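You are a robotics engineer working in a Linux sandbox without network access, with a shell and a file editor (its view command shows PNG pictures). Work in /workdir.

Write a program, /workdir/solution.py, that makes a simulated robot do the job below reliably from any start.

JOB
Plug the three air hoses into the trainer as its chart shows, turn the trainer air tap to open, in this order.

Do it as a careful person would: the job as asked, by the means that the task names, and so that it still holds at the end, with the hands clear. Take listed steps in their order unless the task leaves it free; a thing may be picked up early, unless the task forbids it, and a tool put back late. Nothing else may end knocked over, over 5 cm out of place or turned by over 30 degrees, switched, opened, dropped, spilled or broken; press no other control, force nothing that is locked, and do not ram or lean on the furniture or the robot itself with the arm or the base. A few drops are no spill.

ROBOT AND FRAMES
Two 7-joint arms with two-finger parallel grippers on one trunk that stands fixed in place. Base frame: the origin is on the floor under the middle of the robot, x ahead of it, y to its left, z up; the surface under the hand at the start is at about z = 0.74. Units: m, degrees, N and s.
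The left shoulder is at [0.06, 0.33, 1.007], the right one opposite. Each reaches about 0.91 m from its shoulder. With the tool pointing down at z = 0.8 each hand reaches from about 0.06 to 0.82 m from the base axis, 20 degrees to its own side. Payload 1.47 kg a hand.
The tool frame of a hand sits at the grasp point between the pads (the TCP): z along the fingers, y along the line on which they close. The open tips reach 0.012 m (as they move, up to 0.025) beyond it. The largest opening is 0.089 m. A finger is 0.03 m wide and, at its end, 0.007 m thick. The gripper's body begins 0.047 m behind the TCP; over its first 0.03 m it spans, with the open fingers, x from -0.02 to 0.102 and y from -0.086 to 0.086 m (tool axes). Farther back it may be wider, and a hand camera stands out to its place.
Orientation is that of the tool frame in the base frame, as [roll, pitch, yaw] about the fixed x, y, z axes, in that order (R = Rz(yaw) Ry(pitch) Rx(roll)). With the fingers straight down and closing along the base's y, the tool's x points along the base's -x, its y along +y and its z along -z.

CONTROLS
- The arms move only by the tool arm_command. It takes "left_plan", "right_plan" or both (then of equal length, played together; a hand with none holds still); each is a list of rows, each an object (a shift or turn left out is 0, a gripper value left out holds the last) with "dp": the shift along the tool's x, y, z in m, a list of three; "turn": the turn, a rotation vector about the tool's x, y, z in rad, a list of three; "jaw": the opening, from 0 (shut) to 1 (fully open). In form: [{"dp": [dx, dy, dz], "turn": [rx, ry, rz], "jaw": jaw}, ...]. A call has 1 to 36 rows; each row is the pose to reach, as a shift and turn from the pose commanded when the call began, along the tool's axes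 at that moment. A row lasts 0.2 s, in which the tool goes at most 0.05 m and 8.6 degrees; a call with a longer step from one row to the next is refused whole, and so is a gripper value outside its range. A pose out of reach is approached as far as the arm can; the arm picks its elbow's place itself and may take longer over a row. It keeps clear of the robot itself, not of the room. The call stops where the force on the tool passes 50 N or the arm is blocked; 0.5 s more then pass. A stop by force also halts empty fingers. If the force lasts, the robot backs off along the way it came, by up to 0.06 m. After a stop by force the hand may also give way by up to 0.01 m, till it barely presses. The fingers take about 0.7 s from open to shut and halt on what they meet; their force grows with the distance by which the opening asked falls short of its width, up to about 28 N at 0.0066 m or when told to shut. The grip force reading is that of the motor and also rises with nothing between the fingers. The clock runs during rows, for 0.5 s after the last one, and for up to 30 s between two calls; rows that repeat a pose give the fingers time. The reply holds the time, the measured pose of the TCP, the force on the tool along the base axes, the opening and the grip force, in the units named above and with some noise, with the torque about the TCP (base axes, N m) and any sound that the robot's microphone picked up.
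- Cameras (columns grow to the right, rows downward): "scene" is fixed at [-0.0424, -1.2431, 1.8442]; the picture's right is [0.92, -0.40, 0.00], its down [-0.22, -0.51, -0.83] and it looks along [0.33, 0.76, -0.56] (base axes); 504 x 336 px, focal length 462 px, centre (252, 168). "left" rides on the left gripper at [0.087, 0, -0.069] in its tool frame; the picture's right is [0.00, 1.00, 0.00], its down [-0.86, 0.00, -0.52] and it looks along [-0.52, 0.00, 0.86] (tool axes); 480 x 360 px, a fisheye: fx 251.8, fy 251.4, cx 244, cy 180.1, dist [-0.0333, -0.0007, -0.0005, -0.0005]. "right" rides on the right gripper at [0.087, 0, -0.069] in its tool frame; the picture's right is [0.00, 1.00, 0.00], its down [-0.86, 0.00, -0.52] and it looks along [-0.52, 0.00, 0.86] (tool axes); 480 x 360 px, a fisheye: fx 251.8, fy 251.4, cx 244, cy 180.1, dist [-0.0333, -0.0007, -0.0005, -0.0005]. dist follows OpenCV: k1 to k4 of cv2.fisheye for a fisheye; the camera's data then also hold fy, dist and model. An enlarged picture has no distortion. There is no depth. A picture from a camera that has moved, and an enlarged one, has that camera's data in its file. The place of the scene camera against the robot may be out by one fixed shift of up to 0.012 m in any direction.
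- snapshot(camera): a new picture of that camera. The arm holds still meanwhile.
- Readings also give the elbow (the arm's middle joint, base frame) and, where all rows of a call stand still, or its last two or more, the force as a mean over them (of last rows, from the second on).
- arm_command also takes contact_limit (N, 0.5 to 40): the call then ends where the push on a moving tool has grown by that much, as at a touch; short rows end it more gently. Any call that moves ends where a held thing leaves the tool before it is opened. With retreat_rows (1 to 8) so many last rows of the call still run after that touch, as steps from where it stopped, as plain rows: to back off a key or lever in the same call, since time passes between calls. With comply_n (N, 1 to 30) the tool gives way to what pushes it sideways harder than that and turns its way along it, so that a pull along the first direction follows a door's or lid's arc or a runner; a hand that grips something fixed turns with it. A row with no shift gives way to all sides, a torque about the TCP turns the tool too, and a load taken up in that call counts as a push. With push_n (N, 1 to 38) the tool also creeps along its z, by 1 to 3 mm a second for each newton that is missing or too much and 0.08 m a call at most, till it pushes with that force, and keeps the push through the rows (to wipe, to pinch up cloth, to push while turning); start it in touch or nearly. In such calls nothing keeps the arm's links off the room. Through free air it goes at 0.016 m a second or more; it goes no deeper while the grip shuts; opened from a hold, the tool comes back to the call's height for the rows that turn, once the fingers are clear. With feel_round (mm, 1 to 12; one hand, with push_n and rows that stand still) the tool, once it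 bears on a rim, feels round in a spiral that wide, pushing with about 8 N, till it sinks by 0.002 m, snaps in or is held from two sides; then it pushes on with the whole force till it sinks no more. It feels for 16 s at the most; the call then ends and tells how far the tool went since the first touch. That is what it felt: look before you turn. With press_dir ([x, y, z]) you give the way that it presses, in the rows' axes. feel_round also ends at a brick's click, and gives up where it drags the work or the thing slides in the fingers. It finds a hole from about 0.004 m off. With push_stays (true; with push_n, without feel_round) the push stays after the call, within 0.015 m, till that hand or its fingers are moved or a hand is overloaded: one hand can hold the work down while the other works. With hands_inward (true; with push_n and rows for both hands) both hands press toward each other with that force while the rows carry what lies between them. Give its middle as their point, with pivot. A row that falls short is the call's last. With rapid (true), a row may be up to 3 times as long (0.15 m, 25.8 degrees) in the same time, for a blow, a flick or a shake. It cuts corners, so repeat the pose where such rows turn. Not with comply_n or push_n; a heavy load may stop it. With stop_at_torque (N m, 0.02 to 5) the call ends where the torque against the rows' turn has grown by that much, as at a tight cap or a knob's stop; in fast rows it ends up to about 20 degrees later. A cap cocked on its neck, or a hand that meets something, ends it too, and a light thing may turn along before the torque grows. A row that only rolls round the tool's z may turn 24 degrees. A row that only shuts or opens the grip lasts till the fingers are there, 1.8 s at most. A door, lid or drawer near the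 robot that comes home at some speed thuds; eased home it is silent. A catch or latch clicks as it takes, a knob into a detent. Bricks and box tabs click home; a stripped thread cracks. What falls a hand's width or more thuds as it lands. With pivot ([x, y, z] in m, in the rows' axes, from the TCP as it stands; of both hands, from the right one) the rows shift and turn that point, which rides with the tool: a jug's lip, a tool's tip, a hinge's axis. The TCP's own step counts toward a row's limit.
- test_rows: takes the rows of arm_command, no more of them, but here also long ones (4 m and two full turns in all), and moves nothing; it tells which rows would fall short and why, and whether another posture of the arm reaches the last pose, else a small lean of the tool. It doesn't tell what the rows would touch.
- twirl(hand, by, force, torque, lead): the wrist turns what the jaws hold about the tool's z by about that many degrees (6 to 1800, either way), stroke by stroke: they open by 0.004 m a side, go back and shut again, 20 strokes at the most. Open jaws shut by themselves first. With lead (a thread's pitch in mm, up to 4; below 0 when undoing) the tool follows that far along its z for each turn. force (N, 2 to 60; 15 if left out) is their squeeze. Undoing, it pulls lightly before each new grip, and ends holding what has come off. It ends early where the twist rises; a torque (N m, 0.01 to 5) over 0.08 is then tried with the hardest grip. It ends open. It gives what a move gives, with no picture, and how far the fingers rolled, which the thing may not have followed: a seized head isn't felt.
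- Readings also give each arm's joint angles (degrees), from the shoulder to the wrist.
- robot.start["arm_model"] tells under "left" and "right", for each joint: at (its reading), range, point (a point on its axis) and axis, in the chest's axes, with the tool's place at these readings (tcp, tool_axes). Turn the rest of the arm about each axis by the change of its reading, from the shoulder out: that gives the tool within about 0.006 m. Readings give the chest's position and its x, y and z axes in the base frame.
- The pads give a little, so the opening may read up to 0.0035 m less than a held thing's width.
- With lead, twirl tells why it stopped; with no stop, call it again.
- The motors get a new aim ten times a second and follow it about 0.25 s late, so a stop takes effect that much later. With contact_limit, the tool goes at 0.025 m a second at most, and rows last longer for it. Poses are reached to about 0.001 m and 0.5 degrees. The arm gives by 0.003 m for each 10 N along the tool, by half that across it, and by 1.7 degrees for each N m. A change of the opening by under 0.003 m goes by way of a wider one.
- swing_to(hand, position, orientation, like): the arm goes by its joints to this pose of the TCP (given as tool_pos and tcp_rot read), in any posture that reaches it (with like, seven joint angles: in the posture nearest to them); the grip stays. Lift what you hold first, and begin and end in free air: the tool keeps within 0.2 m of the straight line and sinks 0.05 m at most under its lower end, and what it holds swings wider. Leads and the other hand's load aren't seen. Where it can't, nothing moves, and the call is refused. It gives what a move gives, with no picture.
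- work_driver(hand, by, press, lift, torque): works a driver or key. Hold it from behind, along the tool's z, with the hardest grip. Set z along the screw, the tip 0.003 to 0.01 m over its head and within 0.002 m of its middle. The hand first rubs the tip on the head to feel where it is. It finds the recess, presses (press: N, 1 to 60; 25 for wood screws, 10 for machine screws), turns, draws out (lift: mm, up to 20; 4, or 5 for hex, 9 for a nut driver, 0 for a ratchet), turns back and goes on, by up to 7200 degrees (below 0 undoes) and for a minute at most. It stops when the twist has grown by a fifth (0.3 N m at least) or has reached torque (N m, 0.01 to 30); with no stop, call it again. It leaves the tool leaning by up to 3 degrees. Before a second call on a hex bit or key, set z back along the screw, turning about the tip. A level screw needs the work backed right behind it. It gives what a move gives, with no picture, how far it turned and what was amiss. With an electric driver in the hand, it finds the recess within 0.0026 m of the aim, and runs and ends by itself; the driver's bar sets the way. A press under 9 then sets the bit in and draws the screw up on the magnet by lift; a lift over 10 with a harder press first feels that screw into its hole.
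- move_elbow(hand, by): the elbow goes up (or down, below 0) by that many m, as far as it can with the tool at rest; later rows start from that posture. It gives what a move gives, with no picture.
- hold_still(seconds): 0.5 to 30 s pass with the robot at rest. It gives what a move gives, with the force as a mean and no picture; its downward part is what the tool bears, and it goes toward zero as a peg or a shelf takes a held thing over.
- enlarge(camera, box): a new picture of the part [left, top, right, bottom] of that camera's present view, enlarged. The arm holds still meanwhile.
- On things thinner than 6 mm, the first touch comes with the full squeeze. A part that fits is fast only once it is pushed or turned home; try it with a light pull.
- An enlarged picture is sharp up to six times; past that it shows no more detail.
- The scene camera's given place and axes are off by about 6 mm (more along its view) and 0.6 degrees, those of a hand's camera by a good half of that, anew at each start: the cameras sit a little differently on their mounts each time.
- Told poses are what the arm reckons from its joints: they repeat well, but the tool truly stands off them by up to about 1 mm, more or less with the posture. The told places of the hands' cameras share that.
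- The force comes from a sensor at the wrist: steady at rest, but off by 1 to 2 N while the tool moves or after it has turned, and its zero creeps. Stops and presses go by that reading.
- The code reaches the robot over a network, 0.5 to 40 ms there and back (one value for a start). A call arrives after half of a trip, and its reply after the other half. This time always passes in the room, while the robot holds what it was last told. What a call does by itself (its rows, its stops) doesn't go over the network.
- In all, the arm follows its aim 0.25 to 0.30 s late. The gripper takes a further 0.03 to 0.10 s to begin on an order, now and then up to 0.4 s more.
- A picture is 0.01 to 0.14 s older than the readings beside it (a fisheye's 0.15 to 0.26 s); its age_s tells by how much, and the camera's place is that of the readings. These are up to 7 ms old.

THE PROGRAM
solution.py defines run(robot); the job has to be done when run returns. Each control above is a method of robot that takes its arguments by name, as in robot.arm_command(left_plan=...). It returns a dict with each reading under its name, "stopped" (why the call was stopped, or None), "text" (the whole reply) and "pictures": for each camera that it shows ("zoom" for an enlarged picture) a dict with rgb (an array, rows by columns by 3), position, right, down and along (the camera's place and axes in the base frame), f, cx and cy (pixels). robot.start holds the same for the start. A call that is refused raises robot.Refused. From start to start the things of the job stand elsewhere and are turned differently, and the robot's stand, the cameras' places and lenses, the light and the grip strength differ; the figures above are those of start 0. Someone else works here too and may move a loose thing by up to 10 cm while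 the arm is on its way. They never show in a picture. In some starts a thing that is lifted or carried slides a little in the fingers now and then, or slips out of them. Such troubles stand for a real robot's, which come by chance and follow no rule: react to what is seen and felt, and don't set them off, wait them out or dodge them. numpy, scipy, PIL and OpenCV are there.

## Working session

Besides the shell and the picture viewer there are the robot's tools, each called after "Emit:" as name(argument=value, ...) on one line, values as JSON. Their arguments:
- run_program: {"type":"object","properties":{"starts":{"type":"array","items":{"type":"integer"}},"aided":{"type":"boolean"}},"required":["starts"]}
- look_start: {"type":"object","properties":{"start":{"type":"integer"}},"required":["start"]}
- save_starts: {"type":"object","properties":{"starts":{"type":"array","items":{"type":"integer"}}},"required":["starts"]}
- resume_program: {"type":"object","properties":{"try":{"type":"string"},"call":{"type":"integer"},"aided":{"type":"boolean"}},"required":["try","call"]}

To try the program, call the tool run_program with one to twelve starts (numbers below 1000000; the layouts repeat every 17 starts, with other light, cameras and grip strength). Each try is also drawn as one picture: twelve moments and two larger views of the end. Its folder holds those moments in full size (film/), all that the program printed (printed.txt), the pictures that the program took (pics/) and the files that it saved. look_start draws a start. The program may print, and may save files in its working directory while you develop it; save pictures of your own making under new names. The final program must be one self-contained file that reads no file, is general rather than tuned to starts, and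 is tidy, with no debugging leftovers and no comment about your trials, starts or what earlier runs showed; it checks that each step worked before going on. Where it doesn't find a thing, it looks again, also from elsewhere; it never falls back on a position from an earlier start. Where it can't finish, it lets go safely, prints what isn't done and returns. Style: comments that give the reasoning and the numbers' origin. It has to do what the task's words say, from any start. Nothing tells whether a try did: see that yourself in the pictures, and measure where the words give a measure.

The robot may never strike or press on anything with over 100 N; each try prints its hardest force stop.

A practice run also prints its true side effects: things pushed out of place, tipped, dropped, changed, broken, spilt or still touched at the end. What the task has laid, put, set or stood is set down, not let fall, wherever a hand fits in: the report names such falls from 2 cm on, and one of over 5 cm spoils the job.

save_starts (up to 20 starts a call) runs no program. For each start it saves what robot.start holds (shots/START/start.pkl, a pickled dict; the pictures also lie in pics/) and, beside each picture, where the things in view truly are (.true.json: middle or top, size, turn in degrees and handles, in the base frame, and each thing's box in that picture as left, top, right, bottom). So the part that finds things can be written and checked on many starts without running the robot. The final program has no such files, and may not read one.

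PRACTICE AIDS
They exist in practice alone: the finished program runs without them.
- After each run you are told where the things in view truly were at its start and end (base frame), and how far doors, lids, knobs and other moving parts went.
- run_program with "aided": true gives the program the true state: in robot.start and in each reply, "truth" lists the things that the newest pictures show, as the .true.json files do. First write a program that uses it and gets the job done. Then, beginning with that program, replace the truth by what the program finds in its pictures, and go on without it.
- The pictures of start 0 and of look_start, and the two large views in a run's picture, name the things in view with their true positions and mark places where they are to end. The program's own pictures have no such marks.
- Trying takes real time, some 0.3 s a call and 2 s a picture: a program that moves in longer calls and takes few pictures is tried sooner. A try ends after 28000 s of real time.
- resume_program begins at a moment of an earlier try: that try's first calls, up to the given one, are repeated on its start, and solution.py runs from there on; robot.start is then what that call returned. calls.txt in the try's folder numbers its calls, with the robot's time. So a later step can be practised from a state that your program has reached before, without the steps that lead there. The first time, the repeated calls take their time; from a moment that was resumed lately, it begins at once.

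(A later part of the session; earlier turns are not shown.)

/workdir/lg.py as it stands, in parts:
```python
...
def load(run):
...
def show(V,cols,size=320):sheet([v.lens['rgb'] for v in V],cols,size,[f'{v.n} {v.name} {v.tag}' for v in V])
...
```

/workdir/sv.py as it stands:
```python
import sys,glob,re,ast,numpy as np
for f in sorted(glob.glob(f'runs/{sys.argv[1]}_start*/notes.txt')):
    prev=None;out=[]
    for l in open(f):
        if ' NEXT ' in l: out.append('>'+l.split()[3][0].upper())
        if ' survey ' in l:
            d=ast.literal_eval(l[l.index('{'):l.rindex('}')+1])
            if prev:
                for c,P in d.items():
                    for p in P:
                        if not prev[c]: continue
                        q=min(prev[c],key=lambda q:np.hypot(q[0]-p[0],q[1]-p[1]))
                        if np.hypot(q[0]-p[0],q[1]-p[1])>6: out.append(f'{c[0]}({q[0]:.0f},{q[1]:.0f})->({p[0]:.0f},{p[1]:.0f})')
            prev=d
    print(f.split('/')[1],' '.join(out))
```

Emit:
run_program(starts=[109,116,117,118,119,122,123,124,129,130,131,132])

```text
start 109: the program ran to its end; ended at 458 s after 265 calls; force stops 0; side effects: none; picture: runs/014_start109/film.png
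truly, at the start (base frame, m): blue air hose middle [0.328, 0.03, 0.743]; blue hose plug middle [0.319, 0.269, 0.747], turned -1.0 degrees; blue hose plug middle [0.316, -0.207, 0.747], turned -9.0 degrees; red air hose middle [0.375, 0.108, 0.743]; red hose plug middle [0.345, 0.345, 0.747], turned 7.0 degrees; red hose plug middle [0.402, -0.13, 0.747], turned 7.0 degrees; yellow air hose middle [0.313, -0.043, 0.744]; yellow hose plug middle [0.273, 0.19, 0.747], turned 7.0 degrees; yellow hose plug middle [0.356, -0.275, 0.747], turned 2.0 degrees; trainer air tap middle [0.476, 0.275, 0.828], turned to -0.0 degrees (shut 0.0, open 90.0)
truly, at the end (base frame, m): blue air hose middle [0.347, 0.102, 0.759]; blue hose plug middle [0.424, 0.238, 0.782], turned -90.0 degrees; blue hose plug middle [0.424, 0.07, 0.783], turned 91.0 degrees; red air hose middle [0.347, 0.03, 0.758]; red hose plug middle [0.424, 0.125, 0.782], turned -89.0 degrees; red hose plug middle [0.424, -0.085, 0.782], turned 90.0 degrees; yellow air hose middle [0.337, -0.072, 0.757]; yellow hose plug middle [0.424, 0.015, 0.783], turned -90.0 degrees; yellow hose plug middle [0.424, -0.185, 0.783], turned 91.0 degrees; trainer air tap middle [0.476, 0.275, 0.828], turned to 89.8 degrees (shut 0.0, open 90.0); red valve middle [0.387, -0.608, 0.771], turned -90.0 degrees; blue valve middle [0.283, -0.608, 0.771], turned -90.0 degrees; blanking block middle [0.387, -0.658, 0.761], turned -90.0 degrees; blue valve middle [0.283, -0.658, 0.771], turned -90.0 degrees; valve board middle [0.335, -0.658, 0.744], turned -90.0 degrees; red valve middle [0.387, -0.708, 0.771], turned -90.0 degrees
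truly, parts that move: trainer air tap turns from 0 (shut) to 90 (open) degrees: -0 at the start, -0 to 89.8 on the way, 89.8 at the end; gauge needle turns from 0 (shut) to 243 (open) degrees: -0 at the start, -0 to -0 on the way, -0 at the end

start 116: the program ran to its end; ended at 475 s after 265 calls; force stops 0; side effects: none; picture: runs/014_start116/film.png
truly, at the start (base frame, m): blue air hose middle [0.368, 0.02, 0.743]; blue hose plug middle [0.378, 0.259, 0.747], turned -3.0 degrees; blue hose plug middle [0.355, -0.219, 0.747], turned -3.0 degrees; red air hose middle [0.43, 0.137, 0.743]; red hose plug middle [0.422, 0.375, 0.747], turned 1.0 degrees; red hose plug middle [0.432, -0.1, 0.747], turned -6.0 degrees; yellow air hose middle [0.432, -0.026, 0.744]; yellow hose plug middle [0.449, 0.208, 0.747], turned 7.0 degrees; yellow hose plug middle [0.4, -0.262, 0.747], turned -1.0 degrees; trainer air tap middle [0.526, 0.275, 0.828], turned to -0.0 degrees (shut 0.0, open 90.0)
truly, at the end (base frame, m): blue air hose middle [0.351, 0.156, 0.76]; blue hose plug middle [0.474, 0.238, 0.782], turned -90.0 degrees; blue hose plug middle [0.474, 0.07, 0.782], turned 90.0 degrees; red air hose middle [0.42, -0.009, 0.76]; red hose plug middle [0.474, 0.125, 0.782], turned -89.0 degrees; red hose plug middle [0.474, -0.085, 0.783], turned 92.0 degrees; yellow air hose middle [0.357, -0.087, 0.758]; yellow hose plug middle [0.474, 0.015, 0.782], turned -90.0 degrees; yellow hose plug middle [0.474, -0.185, 0.782], turned 90.0 degrees; trainer air tap middle [0.526, 0.275, 0.828], turned to 89.5 degrees (shut 0.0, open 90.0); blue valve middle [0.333, -0.608, 0.771], turned -90.0 degrees; red valve middle [0.437, -0.608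, 0.771], turned -90.0 degrees; blue valve middle [0.333, -0.658, 0.771], turned -90.0 degrees; blanking block middle [0.437, -0.658, 0.761], turned -90.0 degrees; valve board middle [0.385, -0.658, 0.744], turned -90.0 degrees; red valve middle [0.437, -0.708, 0.771], turned -90.0 degrees
truly, parts that move: trainer air tap turns from 0 (shut) to 90 (open) degrees: -0 at the start, -0 to 89.5 on the way, 89.5 at the end; gauge needle turns from 0 (shut) to 243 (open) degrees: -0 at the start, -0 to -0 on the way, -0 at the end

start 117: the program ran to its end; ended at 486 s after 281 calls; force stops 0; side effects: none; picture: runs/014_start117/film.png
truly, at the start (base frame, m): blue air hose middle [0.335, 0.189, 0.743]; blue hose plug middle [0.299, 0.426, 0.747], turned 8.0 degrees; blue hose plug middle [0.369, -0.047, 0.747], turned 8.0 degrees; red air hose middle [0.408, 0.155, 0.743]; red hose plug middle [0.389, 0.393, 0.747], turned 3.0 degrees; red hose plug middle [0.42, -0.084, 0.747], turned 4.0 degrees; yellow air hose middle [0.384, -0.088, 0.743]; yellow hose plug middle [0.374, 0.149, 0.747], turned 8.0 degrees; yellow hose plug middle [0.373, -0.327, 0.747], turned -3.0 degrees; trainer air tap middle [0.526, 0.275, 0.828], turned to -0.0 degrees (shut 0.0, open 90.0)
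truly, at the end (base frame, m): blue air hose middle [0.398, 0.098, 0.765]; blue hose plug middle [0.474, 0.238, 0.782], turned -90.0 degrees; blue hose plug middle [0.474, 0.07, 0.782], turned 90.0 degrees; red air hose middle [0.416, -0.008, 0.761]; red hose plug middle [0.474, 0.125, 0.782], turned -90.0 degrees; red hose plug middle [0.474, -0.085, 0.783], turned 91.0 degrees; yellow air hose middle [0.355, -0.08, 0.758]; yellow hose plug middle [0.474, 0.015, 0.782], turned -90.0 degrees; yellow hose plug middle [0.474, -0.185, 0.782], turned 91.0 degrees; trainer air tap middle [0.526, 0.275, 0.828], turned to 89.2 degrees (shut 0.0, open 90.0); blue valve middle [0.333, -0.608, 0.771], turned -90.0 degrees; red valve middle [0.437, -0.608, 0.771], turned -90.0 degrees; blue valve middle [0.333, -0.658, 0.771], turned -90.0 degrees; blanking block middle [0.437, -0.658, 0.761], turned -90.0 degrees; valve board middle [0.385, -0.658, 0.744], turned -90.0 degrees; red valve middle [0.437, -0.708, 0.771], turned -90.0 degrees
truly, parts that move: trainer air tap turns from 0 (shut) to 90 (open) degrees: -0 at the start, -0 to 89.2 on the way, 89.2 at the end; gauge needle turns from 0 (shut) to 243 (open) degrees: -0 at the start, -0 to -0 on the way, -0 at the end

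start 118: the program ran to its end; ended at 454 s after 265 calls; force stops 0; side effects: none; picture: runs/014_start118/film.png
truly, at the start (base frame, m): blue air hose middle [0.418, 0.172, 0.743]; blue hose plug middle [0.406, 0.41, 0.747], turned 3.0 degrees; blue hose plug middle [0.428, -0.067, 0.747], turned 3.0 degrees; red air hose middle [0.49, 0.032, 0.743]; red hose plug middle [0.476, 0.27, 0.747], turned 3.0 degrees; red hose plug middle [0.502, -0.207, 0.747], turned 3.0 degrees; yellow air hose middle [0.375, 0.036, 0.743]; yellow hose plug middle [0.352, 0.274, 0.747], turned 5.0 degrees; yellow hose plug middle [0.396, -0.202, 0.747], turned 5.0 degrees; trainer air tap middle [0.576, 0.275, 0.828], turned to -0.0 degrees (shut 0.0, open 90.0)
truly, at the end (base frame, m): blue air hose middle [0.412, 0.12, 0.76]; blue hose plug middle [0.524, 0.238, 0.782], turned -89.0 degrees; blue hose plug middle [0.524, 0.07, 0.782], turned 90.0 degrees; red air hose middle [0.411, 0.007, 0.761]; red hose plug middle [0.524, 0.125, 0.782], turned -90.0 degrees; red hose plug middle [0.524, -0.085, 0.782], turned 90.0 degrees; yellow air hose middle [0.405, -0.087, 0.759]; yellow hose plug middle [0.524, 0.015, 0.782], turned -89.0 degrees; yellow hose plug middle [0.524, -0.185, 0.783], turned 91.0 degrees; trainer air tap middle [0.576, 0.275, 0.828], turned to 90.0 degrees (shut 0.0, open 90.0); blue valve middle [0.383, -0.608, 0.771], turned -90.0 degrees; red valve middle [0.487, -0.608, 0.771], turned -90.0 degrees; blue valve middle [0.383, -0.658, 0.771], turned -90.0 degrees; valve board middle [0.435, -0.658, 0.744], turned -90.0 degrees; blanking block middle [0.487, -0.658, 0.761], turned -90.0 degrees
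truly, parts that move: trainer air tap turns from 0 (shut) to 90 (open) degrees: -0 at the start, -0 to 90 on the way, 90 at the end; gauge needle turns from 0 (shut) to 243 (open) degrees: -0 at the start, -0 to -0 on the way, -0 at the end

start 119: the program ran to its end; ended at 470 s after 265 calls; force stops 0; side effects: none; picture: runs/014_start119/film.png
truly, at the start (base frame, m): blue air hose middle [0.383, 0.18, 0.743]; blue hose plug middle [0.362, 0.418, 0.747], turned 5.0 degrees; blue hose plug middle [0.401, -0.058, 0.747], turned 5.0 degrees; red air hose middle [0.483, 0.107, 0.743]; red hose plug middle [0.485, 0.346, 0.747], turned -1.0 degrees; red hose plug middle [0.477, -0.132, 0.747], turned -1.0 degrees; yellow air hose middle [0.391, -0.066, 0.743]; yellow hose plug middle [0.35, 0.169, 0.747], turned 10.0 degrees; yellow hose plug middle [0.43, -0.302, 0.747], turned 10.0 degrees; trainer air tap middle [0.576, 0.275, 0.828], turned to -0.0 degrees (shut 0.0, open 90.0)
truly, at the end (base frame, m): blue air hose middle [0.433, 0.105, 0.763]; blue hose plug middle [0.524, 0.238, 0.782], turned -90.0 degrees; blue hose plug middle [0.524, 0.07, 0.782], turned 90.0 degrees; red air hose middle [0.412, 0.005, 0.759]; red hose plug middle [0.524, 0.125, 0.782], turned -90.0 degrees; red hose plug middle [0.524, -0.085, 0.782], turned 90.0 degrees; yellow air hose middle [0.404, -0.083, 0.76]; yellow hose plug middle [0.524, 0.015, 0.782], turned -90.0 degrees; yellow hose plug middle [0.524, -0.185, 0.783], turned 91.0 degrees; trainer air tap middle [0.576, 0.275, 0.828], turned to 89.4 degrees (shut 0.0, open 90.0); blue valve middle [0.383, -0.608, 0.771], turned -90.0 degrees; red valve middle [0.487, -0.608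, 0.771], turned -90.0 degrees; blue valve middle [0.383, -0.658, 0.771], turned -90.0 degrees; valve board middle [0.435, -0.658, 0.744], turned -90.0 degrees; blanking block middle [0.487, -0.658, 0.761], turned -90.0 degrees
truly, parts that move: trainer air tap turns from 0 (shut) to 90 (open) degrees: -0 at the start, -0 to 89.4 on the way, 89.4 at the end; gauge needle turns from 0 (shut) to 243 (open) degrees: -0 at the start, -0 to -0 on the way, -0 at the end

start 122: the program ran to its end; ended at 455 s after 266 calls; force stops 0; side effects: none; picture: runs/014_start122/film.png
truly, at the start (base frame, m): blue air hose middle [0.326, 0.184, 0.744]; blue hose plug middle [0.279, 0.417, 0.747], turned 6.0 degrees; blue hose plug middle [0.355, -0.049, 0.747], turned -5.0 degrees; red air hose middle [0.382, 0.026, 0.743]; red hose plug middle [0.384, 0.265, 0.747], turned -1.0 degrees; red hose plug middle [0.378, -0.213, 0.747], turned -1.0 degrees; yellow air hose middle [0.326, -0.006, 0.743]; yellow hose plug middle [0.343, 0.23, 0.747], turned 2.0 degrees; yellow hose plug middle [0.3, -0.243, 0.747], turned -5.0 degrees; trainer air tap middle [0.476, 0.275, 0.828], turned to -0.0 degrees (shut 0.0, open 90.0)
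truly, at the end (base frame, m): blue air hose middle [0.301, 0.155, 0.76]; blue hose plug middle [0.424, 0.238, 0.782], turned -90.0 degrees; blue hose plug middle [0.424, 0.07, 0.783], turned 91.0 degrees; red air hose middle [0.372, -0.01, 0.759]; red hose plug middle [0.424, 0.125, 0.782], turned -90.0 degrees; red hose plug middle [0.424, -0.085, 0.782], turned 91.0 degrees; yellow air hose middle [0.322, -0.091, 0.758]; yellow hose plug middle [0.424, 0.015, 0.783], turned -90.0 degrees; yellow hose plug middle [0.424, -0.185, 0.782], turned 91.0 degrees; trainer air tap middle [0.476, 0.275, 0.828], turned to 90.0 degrees (shut 0.0, open 90.0); red valve middle [0.387, -0.608, 0.771], turned -90.0 degrees; blue valve middle [0.283, -0.608, 0.771], turned -90.0 degrees; blanking block middle [0.387, -0.658, 0.761], turned -90.0 degrees; blue valve middle [0.283, -0.658, 0.771], turned -90.0 degrees; valve board middle [0.335, -0.658, 0.744], turned -90.0 degrees; red valve middle [0.387, -0.708, 0.771], turned -90.0 degrees
truly, parts that move: trainer air tap turns from 0 (shut) to 90 (open) degrees: -0 at the start, -0 to 90 on the way, 90 at the end; gauge needle turns from 0 (shut) to 243 (open) degrees: -0 at the start, -0 to -0 on the way, -0 at the end

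start 123: the program ran to its end; ended at 509 s after 299 calls; force stops 0; side effects: none; picture: runs/014_start123/film.png
truly, at the start (base frame, m): blue air hose middle [0.413, 0.121, 0.743]; blue hose plug middle [0.43, 0.359, 0.747], turned -4.0 degrees; blue hose plug middle [0.394, -0.118, 0.747], turned -4.0 degrees; red air hose middle [0.39, -0.08, 0.743]; red hose plug middle [0.396, 0.159, 0.747], turned -2.0 degrees; red hose plug middle [0.381, -0.319, 0.747], turned -2.0 degrees; yellow air hose middle [0.309, -0.167, 0.743]; yellow hose plug middle [0.292, 0.071, 0.747], turned 4.0 degrees; yellow hose plug middle [0.324, -0.406, 0.747], turned 4.0 degrees; trainer air tap middle [0.476, 0.175, 0.828], turned to -0.0 degrees (shut 0.0, open 90.0)
truly, at the end (base frame, m): blue air hose middle [0.32, 0.033, 0.764]; blue hose plug middle [0.424, 0.138, 0.782], turned -90.0 degrees; blue hose plug middle [0.424, -0.03, 0.782], turned 91.0 degrees; red air hose middle [0.309, -0.093, 0.759]; red hose plug middle [0.424, 0.025, 0.782], turned -90.0 degrees; red hose plug middle [0.424, -0.185, 0.782], turned 91.0 degrees; yellow air hose middle [0.304, -0.183, 0.761]; yellow hose plug middle [0.424, -0.085, 0.782], turned -89.0 degrees; yellow hose plug middle [0.424, -0.285, 0.782], turned 91.0 degrees; trainer air tap middle [0.476, 0.175, 0.828], turned to 90.0 degrees (shut 0.0, open 90.0); order parts tray middle [0.168, 0.71, 0.904], turned -90.0 degrees; red valve middle [0.387, -0.708, 0.771], turned -90.0 degrees; blue valve middle [0.283, -0.708, 0.771], turned -90.0 degrees
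truly, parts that move: trainer air tap turns from 0 (shut) to 90 (open) degrees: -0 at the start, -0 to 90 on the way, 90 at the end; gauge needle turns from 0 (shut) to 243 (open) degrees: -0 at the start, -0 to -0 on the way, -0 at the end

start 124: the program ran to its end; ended at 465 s after 267 calls; force stops 0; side effects: none; picture: runs/014_start124/film.png
truly, at the start (base frame, m): blue air hose middle [0.477, 0.208, 0.743]; blue hose plug middle [0.445, 0.444, 0.747], turned 7.0 degrees; blue hose plug middle [0.507, -0.03, 0.747], turned 7.0 degrees; red air hose middle [0.587, -0.024, 0.743]; red hose plug middle [0.58, 0.215, 0.747], turned 1.0 degrees; red hose plug middle [0.591, -0.263, 0.747], turned 1.0 degrees; yellow air hose middle [0.475, -0.049, 0.743]; yellow hose plug middle [0.487, 0.19, 0.748], turned -4.0 degrees; yellow hose plug middle [0.462, -0.288, 0.747], turned -3.0 degrees; trainer air tap middle [0.676, 0.275, 0.828], turned to -0.0 degrees (shut 0.0, open 90.0)
truly, at the end (base frame, m): blue air hose middle [0.525, 0.116, 0.76]; blue hose plug middle [0.624, 0.238, 0.782], turned -90.0 degrees; blue hose plug middle [0.624, 0.07, 0.782], turned 90.0 degrees; red air hose middle [0.578, 0.004, 0.756]; red hose plug middle [0.624, 0.125, 0.782], turned -90.0 degrees; red hose plug middle [0.624, -0.085, 0.782], turned 91.0 degrees; yellow air hose middle [0.504, -0.083, 0.76]; yellow hose plug middle [0.624, 0.015, 0.782], turned -89.0 degrees; yellow hose plug middle [0.624, -0.185, 0.782], turned 90.0 degrees; trainer air tap middle [0.676, 0.275, 0.828], turned to 89.7 degrees (shut 0.0, open 90.0); blue valve middle [0.483, -0.608, 0.771], turned -90.0 degrees; blue valve middle [0.483, -0.658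, 0.771], turned -90.0 degrees; red valve middle [0.587, -0.608, 0.771], turned -90.0 degrees; valve board middle [0.535, -0.658, 0.744], turned -90.0 degrees
truly, parts that move: trainer air tap turns from 0 (shut) to 90 (open) degrees: -0 at the start, -0 to 89.7 on the way, 89.7 at the end; gauge needle turns from 0 (shut) to 243 (open) degrees: -0 at the start, -0 to -0 on the way, -0 at the end

start 129: the program ran to its end; ended at 582 s after 342 calls; force stops 0; side effects: none; picture: runs/014_start129/film.png
truly, at the start (base frame, m): blue air hose middle [0.362, 0.11, 0.745]; blue hose plug middle [0.361, 0.348, 0.747], turned 1.0 degrees; blue hose plug middle [0.392, -0.125, 0.748], turned 15.0 degrees; red air hose middle [0.383, 0.036, 0.743]; red hose plug middle [0.385, 0.273, 0.747], turned 1.0 degrees; red hose plug middle [0.368, -0.203, 0.747], turned -1.0 degrees; yellow air hose middle [0.33, -0.09, 0.743]; yellow hose plug middle [0.306, 0.148, 0.747], turned 5.0 degrees; yellow hose plug middle [0.351, -0.328, 0.747], turned 5.0 degrees; trainer air tap middle [0.526, 0.225, 0.828], turned to -0.0 degrees (shut 0.0, open 90.0)
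truly, at the end (base frame, m): blue air hose middle [0.354, 0.087, 0.76]; blue hose plug middle [0.473, 0.188, 0.782], turned -90.0 degrees; blue hose plug middle [0.474, 0.02, 0.782], turned 90.0 degrees; red air hose middle [0.355, -0.03, 0.76]; red hose plug middle [0.474, 0.075, 0.782], turned -90.0 degrees; red hose plug middle [0.474, -0.135, 0.782], turned 90.0 degrees; yellow air hose middle [0.354, -0.133, 0.761]; yellow hose plug middle [0.474, -0.035, 0.782], turned -90.0 degrees; yellow hose plug middle [0.474, -0.235, 0.783], turned 91.0 degrees; trainer air tap middle [0.526, 0.225, 0.828], turned to 89.1 degrees (shut 0.0, open 90.0); blue valve middle [0.333, -0.658, 0.771], turned -90.0 degrees; red valve middle [0.437, -0.658, 0.771], turned -90.0 degrees; order parts tray middle [0.218, 0.76, 0.904], turned -90.0 degrees; blue valve middle [0.333, -0.708, 0.771], turned -90.0 degrees; blanking block middle [0.437, -0.708, 0.761], turned -90.0 degrees; valve board middle [0.385, -0.708, 0.744], turned -90.0 degrees
truly, parts that move: trainer air tap turns from 0 (shut) to 90 (open) degrees: -0 at the start, -0 to 89.1 on the way, 89.1 at the end; gauge needle turns from 0 (shut) to 243 (open) degrees: -0 at the start, -0 to -0 on the way, -0 at the end
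Looking again: the left hand didn't get to [ 0.405 -0.035  0.79 ] (stopped in row 5 (left hand): the force on the tool changed by as much as was asked; the commanded pose now lies on the row's line, as far along as the tool got).

start 130: the program ran to its end; ended at 563 s after 319 calls; force stops 0; side effects: none; picture: runs/014_start130/film.png
truly, at the start (base frame, m): blue air hose middle [0.57, 0.129, 0.743]; blue hose plug middle [0.551, 0.365, 0.747], turned 7.0 degrees; blue hose plug middle [0.6, -0.106, 0.747], turned 6.0 degrees; red air hose middle [0.551, 0.015, 0.745]; red hose plug middle [0.555, 0.245, 0.747], turned 15.0 degrees; red hose plug middle [0.595, -0.206, 0.747], turned 32.0 degrees; yellow air hose middle [0.51, -0.019, 0.743]; yellow hose plug middle [0.487, 0.219, 0.747], turned 5.0 degrees; yellow hose plug middle [0.532, -0.257, 0.747], turned 5.0 degrees; trainer air tap middle [0.676, 0.275, 0.828], turned to -0.0 degrees (shut 0.0, open 90.0)
truly, at the end (base frame, m): blue air hose middle [0.58, 0.106, 0.758]; blue hose plug middle [0.624, 0.238, 0.782], turned -90.0 degrees; blue hose plug middle [0.624, 0.07, 0.782], turned 91.0 degrees; red air hose middle [0.521, 0.002, 0.757]; red hose plug middle [0.624, 0.125, 0.782], turned -90.0 degrees; red hose plug middle [0.624, -0.085, 0.782], turned 91.0 degrees; yellow air hose middle [0.504, -0.086, 0.761]; yellow hose plug middle [0.624, 0.015, 0.783], turned -89.0 degrees; yellow hose plug middle [0.624, -0.185, 0.783], turned 91.0 degrees; trainer air tap middle [0.676, 0.275, 0.828], turned to 89.6 degrees (shut 0.0, open 90.0); blue valve middle [0.483, -0.608, 0.771], turned -90.0 degrees; blue valve middle [0.483, -0.658, 0.771], turned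 -90.0 degrees; red valve middle [0.587, -0.608, 0.771], turned -90.0 degrees; valve board middle [0.535, -0.658, 0.744], turned -90.0 degrees
truly, parts that move: trainer air tap turns from 0 (shut) to 90 (open) degrees: -0 at the start, -0 to 89.6 on the way, 89.6 at the end; gauge needle turns from 0 (shut) to 243 (open) degrees: -0 at the start, -0 to -0 on the way, -0 at the end
Looking again: the plug has slipped out of the right hand.

start 131: the program ran to its end; ended at 502 s after 286 calls; force stops 0; side effects: none; picture: runs/014_start131/film.png
truly, at the start (base frame, m): blue air hose middle [0.565, 0.174, 0.743]; blue hose plug middle [0.569, 0.413, 0.747], turned -1.0 degrees; blue hose plug middle [0.559, -0.065, 0.747], turned -1.0 degrees; red air hose middle [0.515, 0.055, 0.743]; red hose plug middle [0.539, 0.293, 0.747], turned -6.0 degrees; red hose plug middle [0.488, -0.182, 0.747], turned -6.0 degrees; yellow air hose middle [0.46, -0.076, 0.743]; yellow hose plug middle [0.434, 0.161, 0.747], turned 6.0 degrees; yellow hose plug middle [0.483, -0.314, 0.747], turned 6.0 degrees; trainer air tap middle [0.626, 0.225, 0.828], turned to -0.0 degrees (shut 0.0, open 90.0)
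truly, at the end (base frame, m): blue air hose middle [0.485, 0.057, 0.762]; blue hose plug middle [0.574, 0.188, 0.782], turned -90.0 degrees; blue hose plug middle [0.574, 0.02, 0.782], turned 90.0 degrees; red air hose middle [0.463, -0.046, 0.759]; red hose plug middle [0.574, 0.075, 0.782], turned -90.0 degrees; red hose plug middle [0.574, -0.135, 0.782], turned 91.0 degrees; yellow air hose middle [0.454, -0.133, 0.761]; yellow hose plug middle [0.574, -0.035, 0.782], turned -90.0 degrees; yellow hose plug middle [0.574, -0.235, 0.783], turned 91.0 degrees; trainer air tap middle [0.626, 0.225, 0.828], turned to 90.0 degrees (shut 0.0, open 90.0); blue valve middle [0.433, -0.658, 0.771], turned -90.0 degrees; order parts tray middle [0.318, 0.76, 0.904], turned -90.0 degrees; red valve middle [0.537, -0.658, 0.771], turned -90.0 degrees; blue valve middle [0.433, -0.708, 0.771], turned -90.0 degrees
truly, parts that move: trainer air tap turns from 0 (shut) to 90 (open) degrees: -0 at the start, -0 to 90 on the way, 90 at the end; gauge needle turns from 0 (shut) to 243 (open) degrees: -0 at the start, -0 to -0 on the way, -0 at the end

start 132: the program ran to its end; ended at 506 s after 286 calls; force stops 0; side effects: none; picture: runs/014_start132/film.png
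truly, at the start (base frame, m): blue air hose middle [0.481, 0.144, 0.743]; blue hose plug middle [0.493, 0.382, 0.747], turned -1.0 degrees; blue hose plug middle [0.428, -0.086, 0.747], turned -21.0 degrees; red air hose middle [0.533, 0.035, 0.745]; red hose plug middle [0.55, 0.273, 0.747], turned -3.0 degrees; red hose plug middle [0.47, -0.191, 0.747], turned -29.0 degrees; yellow air hose middle [0.493, -0.126, 0.743]; yellow hose plug middle [0.496, 0.11, 0.747], turned 6.0 degrees; yellow hose plug middle [0.483, -0.364, 0.747], turned -1.0 degrees; trainer air tap middle [0.626, 0.225, 0.828], turned to -0.0 degrees (shut 0.0, open 90.0)
truly, at the end (base frame, m): blue air hose middle [0.498, 0.052, 0.762]; blue hose plug middle [0.574, 0.188, 0.782], turned -90.0 degrees; blue hose plug middle [0.574, 0.02, 0.782], turned 90.0 degrees; red air hose middle [0.472, -0.028, 0.757]; red hose plug middle [0.574, 0.075, 0.783], turned -91.0 degrees; red hose plug middle [0.574, -0.135, 0.782], turned 92.0 degrees; yellow air hose middle [0.456, -0.139, 0.76]; yellow hose plug middle [0.574, -0.035, 0.782], turned -90.0 degrees; yellow hose plug middle [0.574, -0.235, 0.783], turned 91.0 degrees; trainer air tap middle [0.626, 0.225, 0.828], turned to 90.0 degrees (shut 0.0, open 90.0); blue valve middle [0.433, -0.658, 0.771], turned -90.0 degrees; order parts tray middle [0.318, 0.76, 0.904], turned -90.0 degrees; red valve middle [0.537, -0.658, 0.771], turned -90.0 degrees; blue valve middle [0.433, -0.708, 0.771], turned -90.0 degrees
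truly, parts that move: trainer air tap turns from 0 (shut) to 90 (open) degrees: -0 at the start, -0 to 90 on the way, 90 at the end; gauge needle turns from 0 (shut) to 243 (open) degrees: -0 at the start, -0 to -0 on the way, -0 at the end
```

```bash
cd /workdir; python3 sv.py 014; for s in 129 130; do echo "=== $s"; grep -B11 -A9 "PRINT" runs/014_start$s/notes.txt | grep -v "ring \[" | cut -c1-165; done; grep -h "contact_limit': 8" runs/014_start*/notes.txt | cut -c1-220
```

```text
014_start109 >R >B y(-79,-358)->(-79,-347) >Y
014_start116 >Y >R >B
014_start117 >B >Y >R
014_start118 >B >R >Y
014_start119 >B >R >Y
014_start122 >R >Y b(-81,-130)->(-82,-137) >B
014_start123 >R >B >Y
014_start124 >R >B y(-150,140)->(-116,50) >Y
014_start129 >B >R >Y y(-132,-361)->(-114,-357) y(-180,143)->(-157,124) >Y
014_start130 >R r(-83,185)->(-119,217) r(-33,-287)->(-44,-278) >B r(-119,217)->(-126,215) r(-44,-278)->(-52,-279) >R >Y
014_start131 >B y(-153,148)->(-154,156) >R y(-154,156)->(-152,149) >Y
014_start132 >B y(-91,103)->(-85,90) >R y(-85,90)->(-128,78) >Y
=== 129
194 321.4   fit 1 yellow {} [304.8, 159.9, 747.8, 91.2, -1.8, 5.0] 0.83 
194 321.4   grip at [-181.  139.    8.] (0.4, (0, 0), 0.0238, 'tip', 5.2)
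199 328.8   fit 2 yellow {} [305.4, 160.2, 747.1, 91.4, 0.7, 5.6] 0.68 
199 328.8   grip at [-180.  140.    7.] (0.9, (0, 0), 0.0198, 'tip', 5.2)
204 335.5   fit 1 yellow {'held': True} [22.4, -0.6, 4.4, -0.4, 5.6, -0.0] 0.87 
207 339.9   fit 1 yellow {} [352.7, -339.2, 748.4, -84.4, -0.2, 4.0] 0.87 
207 339.9   grip at [-133. -359.    8.] (0.0, (0, 0), 0.0238, 'tip', 3.0)
212 347.7   fit 2 yellow {} [352.4, -339.2, 747.6, -84.2, 0.5, 4.4] 0.92 
212 347.7   grip at [-133. -359.    7.] (0.0, (0, 0), 0.0238, 'tip', 2.4)
217 354.1   fit 1 yellow {'held': True} [21.2, -0.3, 5.5, -0.0, -0.9, -0.1] 0.92 
220 361.6   drive {'contact_limit': 8} [('left', [-63.1, 114.6, -0.3, 61.9, 0.7, 0.1], [2.9, 3.7, -0.7]), ('right', [-30.4, 4.2, -0.6, -36.9, -0.1, -0.1], [-0.3, 0.4
220 361.6 PRINT Looking again: the left hand didn't get to [ 0.405 -0.035  0.79 ] (stopped in row 5 (left hand): the force on the tool changed by as much as was aske
222 363.9   SPOT [-129.5, 104.3, 7.4, 61.5, -0.0, 0.0]
225 370.4   drive {'contact_limit': 4} [('left', [-0.0, 0.1, 1.9, -0.3, -0.3, -0.1], [-0.2, 0.2, 0.6])] stopped in row 13 (left hand): the force on the tool changed 
226 372.0   SPOT [-116.4, -355.2, 7.4, -66.9, -0.0, 0.0]
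245 403.3 survey [1, 4, 0, 2] {'yellow': [[-114.0, -357.0, -62.0], [-157.0, 124.0, 68.0]], 'red': [], 'blue': []} 2.4
245 403.3 NEXT yellow 0.1
250 412.8   fit 1 yellow {} [328.6, 145.1, 747.7, 72.7, -0.2, -2.4] 0.86 
250 412.8   grip at [-157.  125.    8.] (5.3, (0.024, 0), 0.0198, 'tip', 2.8)
255 421.4   fit 2 yellow {} [329.2, 144.9, 747.8, 73.0, -0.2, 5.0] 0.59 
255 421.4   grip at [-156.  125.    8.] (5.7, (0.032, 0), 0.0238, 'tip', 2.9)
=== 130
74 114.7   fit 1 red {} [601.5, -216.5, 747.9, -58.3, -0.1, -1.1] 0.87 
74 114.7   grip at [ -34. -286.    8.] (1.7, (-0.006, 10), 0.0238, 'tip', 4.5)
79 122.8   fit 2 red {} [601.9, -217.4, 746.6, -58.3, 0.7, -0.6] 0.89 
79 122.8   grip at [ -34. -287.    7.] (1.9, (-0.006, 10), 0.0238, 'tip', 4.5)
84 129.7   fit 1 red {'held': True} [26.8, 0.1, 3.5, -0.4, 1.2, -7.3] 0.93 
87 134.5   fit 1 red {} [551.5, 255.8, 748.6, 105.0, -0.6, -1.3] 0.87 
87 134.5   grip at [-84. 185.   8.] (0.4, (0, 0), 0.0238, 'tip', 5.2)
92 141.8   fit 2 red {} [551.2, 255.8, 748.0, 104.8, 0.3, 2.5] 0.92 
92 141.8   grip at [-84. 185.   8.] (0.5, (0, 0), 0.0238, 'tip', 5.2)
97 148.6   fit 1 red {'held': True} [21.7, 0.9, 2.2, 0.4, -0.6, 0.1] 0.94 
98 151.2   drive {'contact_limit': 8} [('left', [-0.5, -0.3, -16.5, 0.0, -0.1, -0.1], [0.1, -0.2, 0.5]), ('right', [-1.2, -0.5, -16.0, 0.0, -0.0, 0.1], [-0.1, 0.5, 0
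98 151.2 PRINT Looking again: the plug has slipped out of the right hand.
101 154.9   SPOT [-120.7, 216.3, 7.4, 105.0, -0.0, 0.0]
104 161.6   drive {'contact_limit': 4} [('left', [0.1, -0.8, 1.1, 0.1, -0.2, 0.0], [0.3, 0.1, 0.3])] stopped in row 9 (left hand): the force on the tool changed by a
121 189.6 survey [] {'red': [[-119.0, 217.0, 100.0], [-44.0, -278.0, -74.0]], 'yellow': [[-151.0, 159.0, 94.0], [-103.0, -339.0, -82.0]], 'blue': [[-86.0, 308.0, 94.
121 189.6 NEXT blue 2.2
126 203.5   fit 1 blue {} [601.3, -118.4, 747.6, -83.5, -0.7, 4.5] 0.89 
126 203.5   grip at [ -35. -188.    8.] (2.1, (0, 15), 0.0238, 'tip', 6.1)
131 212.2   fit 2 blue {} [600.9, -118.4, 747.1, -83.6, 0.3, -1.5] 0.93 
131 212.2   grip at [ -35. -188.    7.] (2.2, (0, 15), 0.0238, 'tip', 6.1)
136 219.2   fit 1 blue {'held': True} [21.5, 0.1, 1.8, -0.1, -0.6, -5.0] 0.94 
220 361.6   drive {'contact_limit': 8} [('left', [-63.1, 114.6, -0.3, 61.9, 0.7, 0.1], [2.9, 3.7, -0.7]), ('right', [-30.4, 4.2, -0.6, -36.9, -0.1, -0.1], [-0.3, 0.4, -0.4])] stopped in row 5 (left hand): the force on th
98 151.2   drive {'contact_limit': 8} [('left', [-0.5, -0.3, -16.5, 0.0, -0.1, -0.1], [0.1, -0.2, 0.5]), ('right', [-1.2, -0.5, -16.0, 0.0, -0.0, 0.1], [-0.1, 0.5, 0.7])] stopped in row 4 (right hand): the held thing lef
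86 131.7   drive {'contact_limit': 8} [('right', [-37.9, 116.7, 0.8, 0.0, -0.0, 16.5], [0.5, 0.0, -0.1])] stopped in row 9 (right hand): the held thing left the tool; the comma None []
```

```bash
cd /workdir && cat > t.py <<'E'
from lg import *
V=load('014_start129')
W=[v for v in V if v.n in (194,199,204) or 250<=v.n<=300]
show(W[:10],5,300)
E
python3 t.py; grep -l "116.7, 0.8" runs/014*/notes.txt;  grep -h -B8 -A12 "116.7, 0.8" runs/014*/notes.txt | cut -c1-150; grep -B1 SPOT runs/014*/notes.txt | cut -c15-130
```

```text
runs/014_start131/notes.txt
69 97.2 survey [] {'red': [[-43.0, 282.0, 80.0], [-101.0, -225.0, -94.0]], 'yellow': [[-153.0, 148.0, 94.0], [-101.0, -348.0, -82.0]], 'blue': [[-27.0
69 97.2 NEXT blue 2.7
74 112.6   fit 1 blue {} [560.2, -75.3, 747.9, -91.1, -0.6, -1.1] 0.86 
74 112.6   grip at [-26. -96.   8.] (3.1, (0, 20), 0.0198, 'tip', 7.0)
79 121.0   fit 2 blue {} [560.4, -75.2, 748.4, -91.0, -0.3, 1.9] 0.92 
79 121.0   grip at [-26. -96.   8.] (3.0, (0, 20), 0.0198, 'tip', 7.0)
84 127.5   fit 1 blue {'held': True} [23.1, 0.8, -0.1, 0.3, 0.8, 1.1] 0.88 
84 127.5   SPOT [-175.3, -142.0, 7.4, -90.8, -0.0, 0.0]
86 131.7   drive {'contact_limit': 8} [('right', [-37.9, 116.7, 0.8, 0.0, -0.0, 16.5], [0.5, 0.0, -0.1])] stopped in row 9 (right hand): the held thin
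88 134.3   drive {'contact_limit': 4} [('right', [-0.1, 2.5, 8.5, 0.1, -0.0, -0.0], [0.5, 0.1, 1.0])] stopped in row 4 (right hand): the force on the 
93 143.9   fit 1 blue {} [532.3, -83.3, 748.3, -92.6, -0.8, 2.5] 0.89 
93 143.9   grip at [ -54. -104.    8.] (1.4, (0, 10), 0.0198, 'tip', 4.1)
98 151.3   fit 2 blue {} [532.1, -83.3, 748.2, -92.6, -0.4, -0.9] 0.93 
98 151.3   grip at [ -54. -104.    8.] (1.5, (0, 10), 0.0198, 'tip', 4.1)
103 157.8   fit 1 blue {'held': True} [23.1, 0.9, 3.2, 0.7, 0.4, -7.3] 0.81 
106 162.6   fit 1 blue {} [572.0, 416.2, 748.6, 87.9, -0.7, 0.0] 0.86 
106 162.6   grip at [-16. 396.   8.] (0.0, (0, 0), 0.0238, 'tip', 3.2)
111 170.0   fit 2 blue {} [572.0, 416.2, 748.8, 87.9, -0.9, -0.1] 0.94 
111 170.0   grip at [-16. 396.   8.] (0.0, (0, 0), 0.0238, 'tip', 3.4)
116 176.5   fit 1 blue {'held': True} [22.7, -1.7, 4.8, -1.0, -0.5, -1.1] 0.9 
122 194.1   fit 1 blue {'held': True} [23.6, -1.5, 4.2, -0.6, 0.1, -0.7] 0.76 
117/notes.txt-78 117.5   grip at [-115. -129.    7.] (0.6, (0, 0), 0.0238, 'tip', 5.2)
117/notes.txt:81 123.0   SPOT [-141.7, -121.8, 7.4, -81.4, -0.0, 0.0]

123/notes.txt-79 114.8   grip at [-40. 200.   7.] (2.2, (0, -15), 0.0238, 'tip', 6.1)
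123/notes.txt:82 120.5   SPOT [-79.4, 202.0, 7.4, 88.4, -0.0, 0.0]

123/notes.txt-155 251.3   grip at [-43. -99.   7.] (2.2, (0, 15), 0.0238, 'tip', 6.1)
123/notes.txt:158 256.8   SPOT [-81.8, -96.9, 7.4, -94.7, -0.0, 0.0]

129/notes.txt-220 361.6 PRINT Looking again: the left hand didn't get to [ 0.405 -0.035  0.79 ] (stopped in row 5 (l
129/notes.txt:222 363.9   SPOT [-129.5, 104.3, 7.4, 61.5, -0.0, 0.0]
129/notes.txt-225 370.4   drive {'contact_limit': 4} [('left', [-0.0, 0.1, 1.9, -0.3, -0.3, -0.1], [-0.2, 0.2, 0.6])
129/notes.txt:226 372.0   SPOT [-116.4, -355.2, 7.4, -66.9, -0.0, 0.0]

129/notes.txt-255 421.4   grip at [-156.  125.    8.] (5.7, (0.032, 0), 0.0238, 'tip', 2.9)
129/notes.txt:258 427.4   SPOT [-168.6, 156.0, 7.4, 73.0, -0.0, 0.0]

130/notes.txt-98 151.2 PRINT Looking again: the plug has slipped out of the right hand.
130/notes.txt:101 154.9   SPOT [-120.7, 216.3, 7.4, 105.0, -0.0, 0.0]

131/notes.txt-84 127.5   fit 1 blue {'held': True} [23.1, 0.8, -0.1, 0.3, 0.8, 1.1] 0.88 
131/notes.txt:84 127.5   SPOT [-175.3, -142.0, 7.4, -90.8, -0.0, 0.0]

132/notes.txt-144 252.3   fit 1 red {'held': True} [24.1, 0.5, 0.7, -0.0, 0.4, 3.9] 0.8 
132/notes.txt:144 252.3   SPOT [-80.1, 267.0, 7.4, 90.4, -0.0, 0.0]
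```

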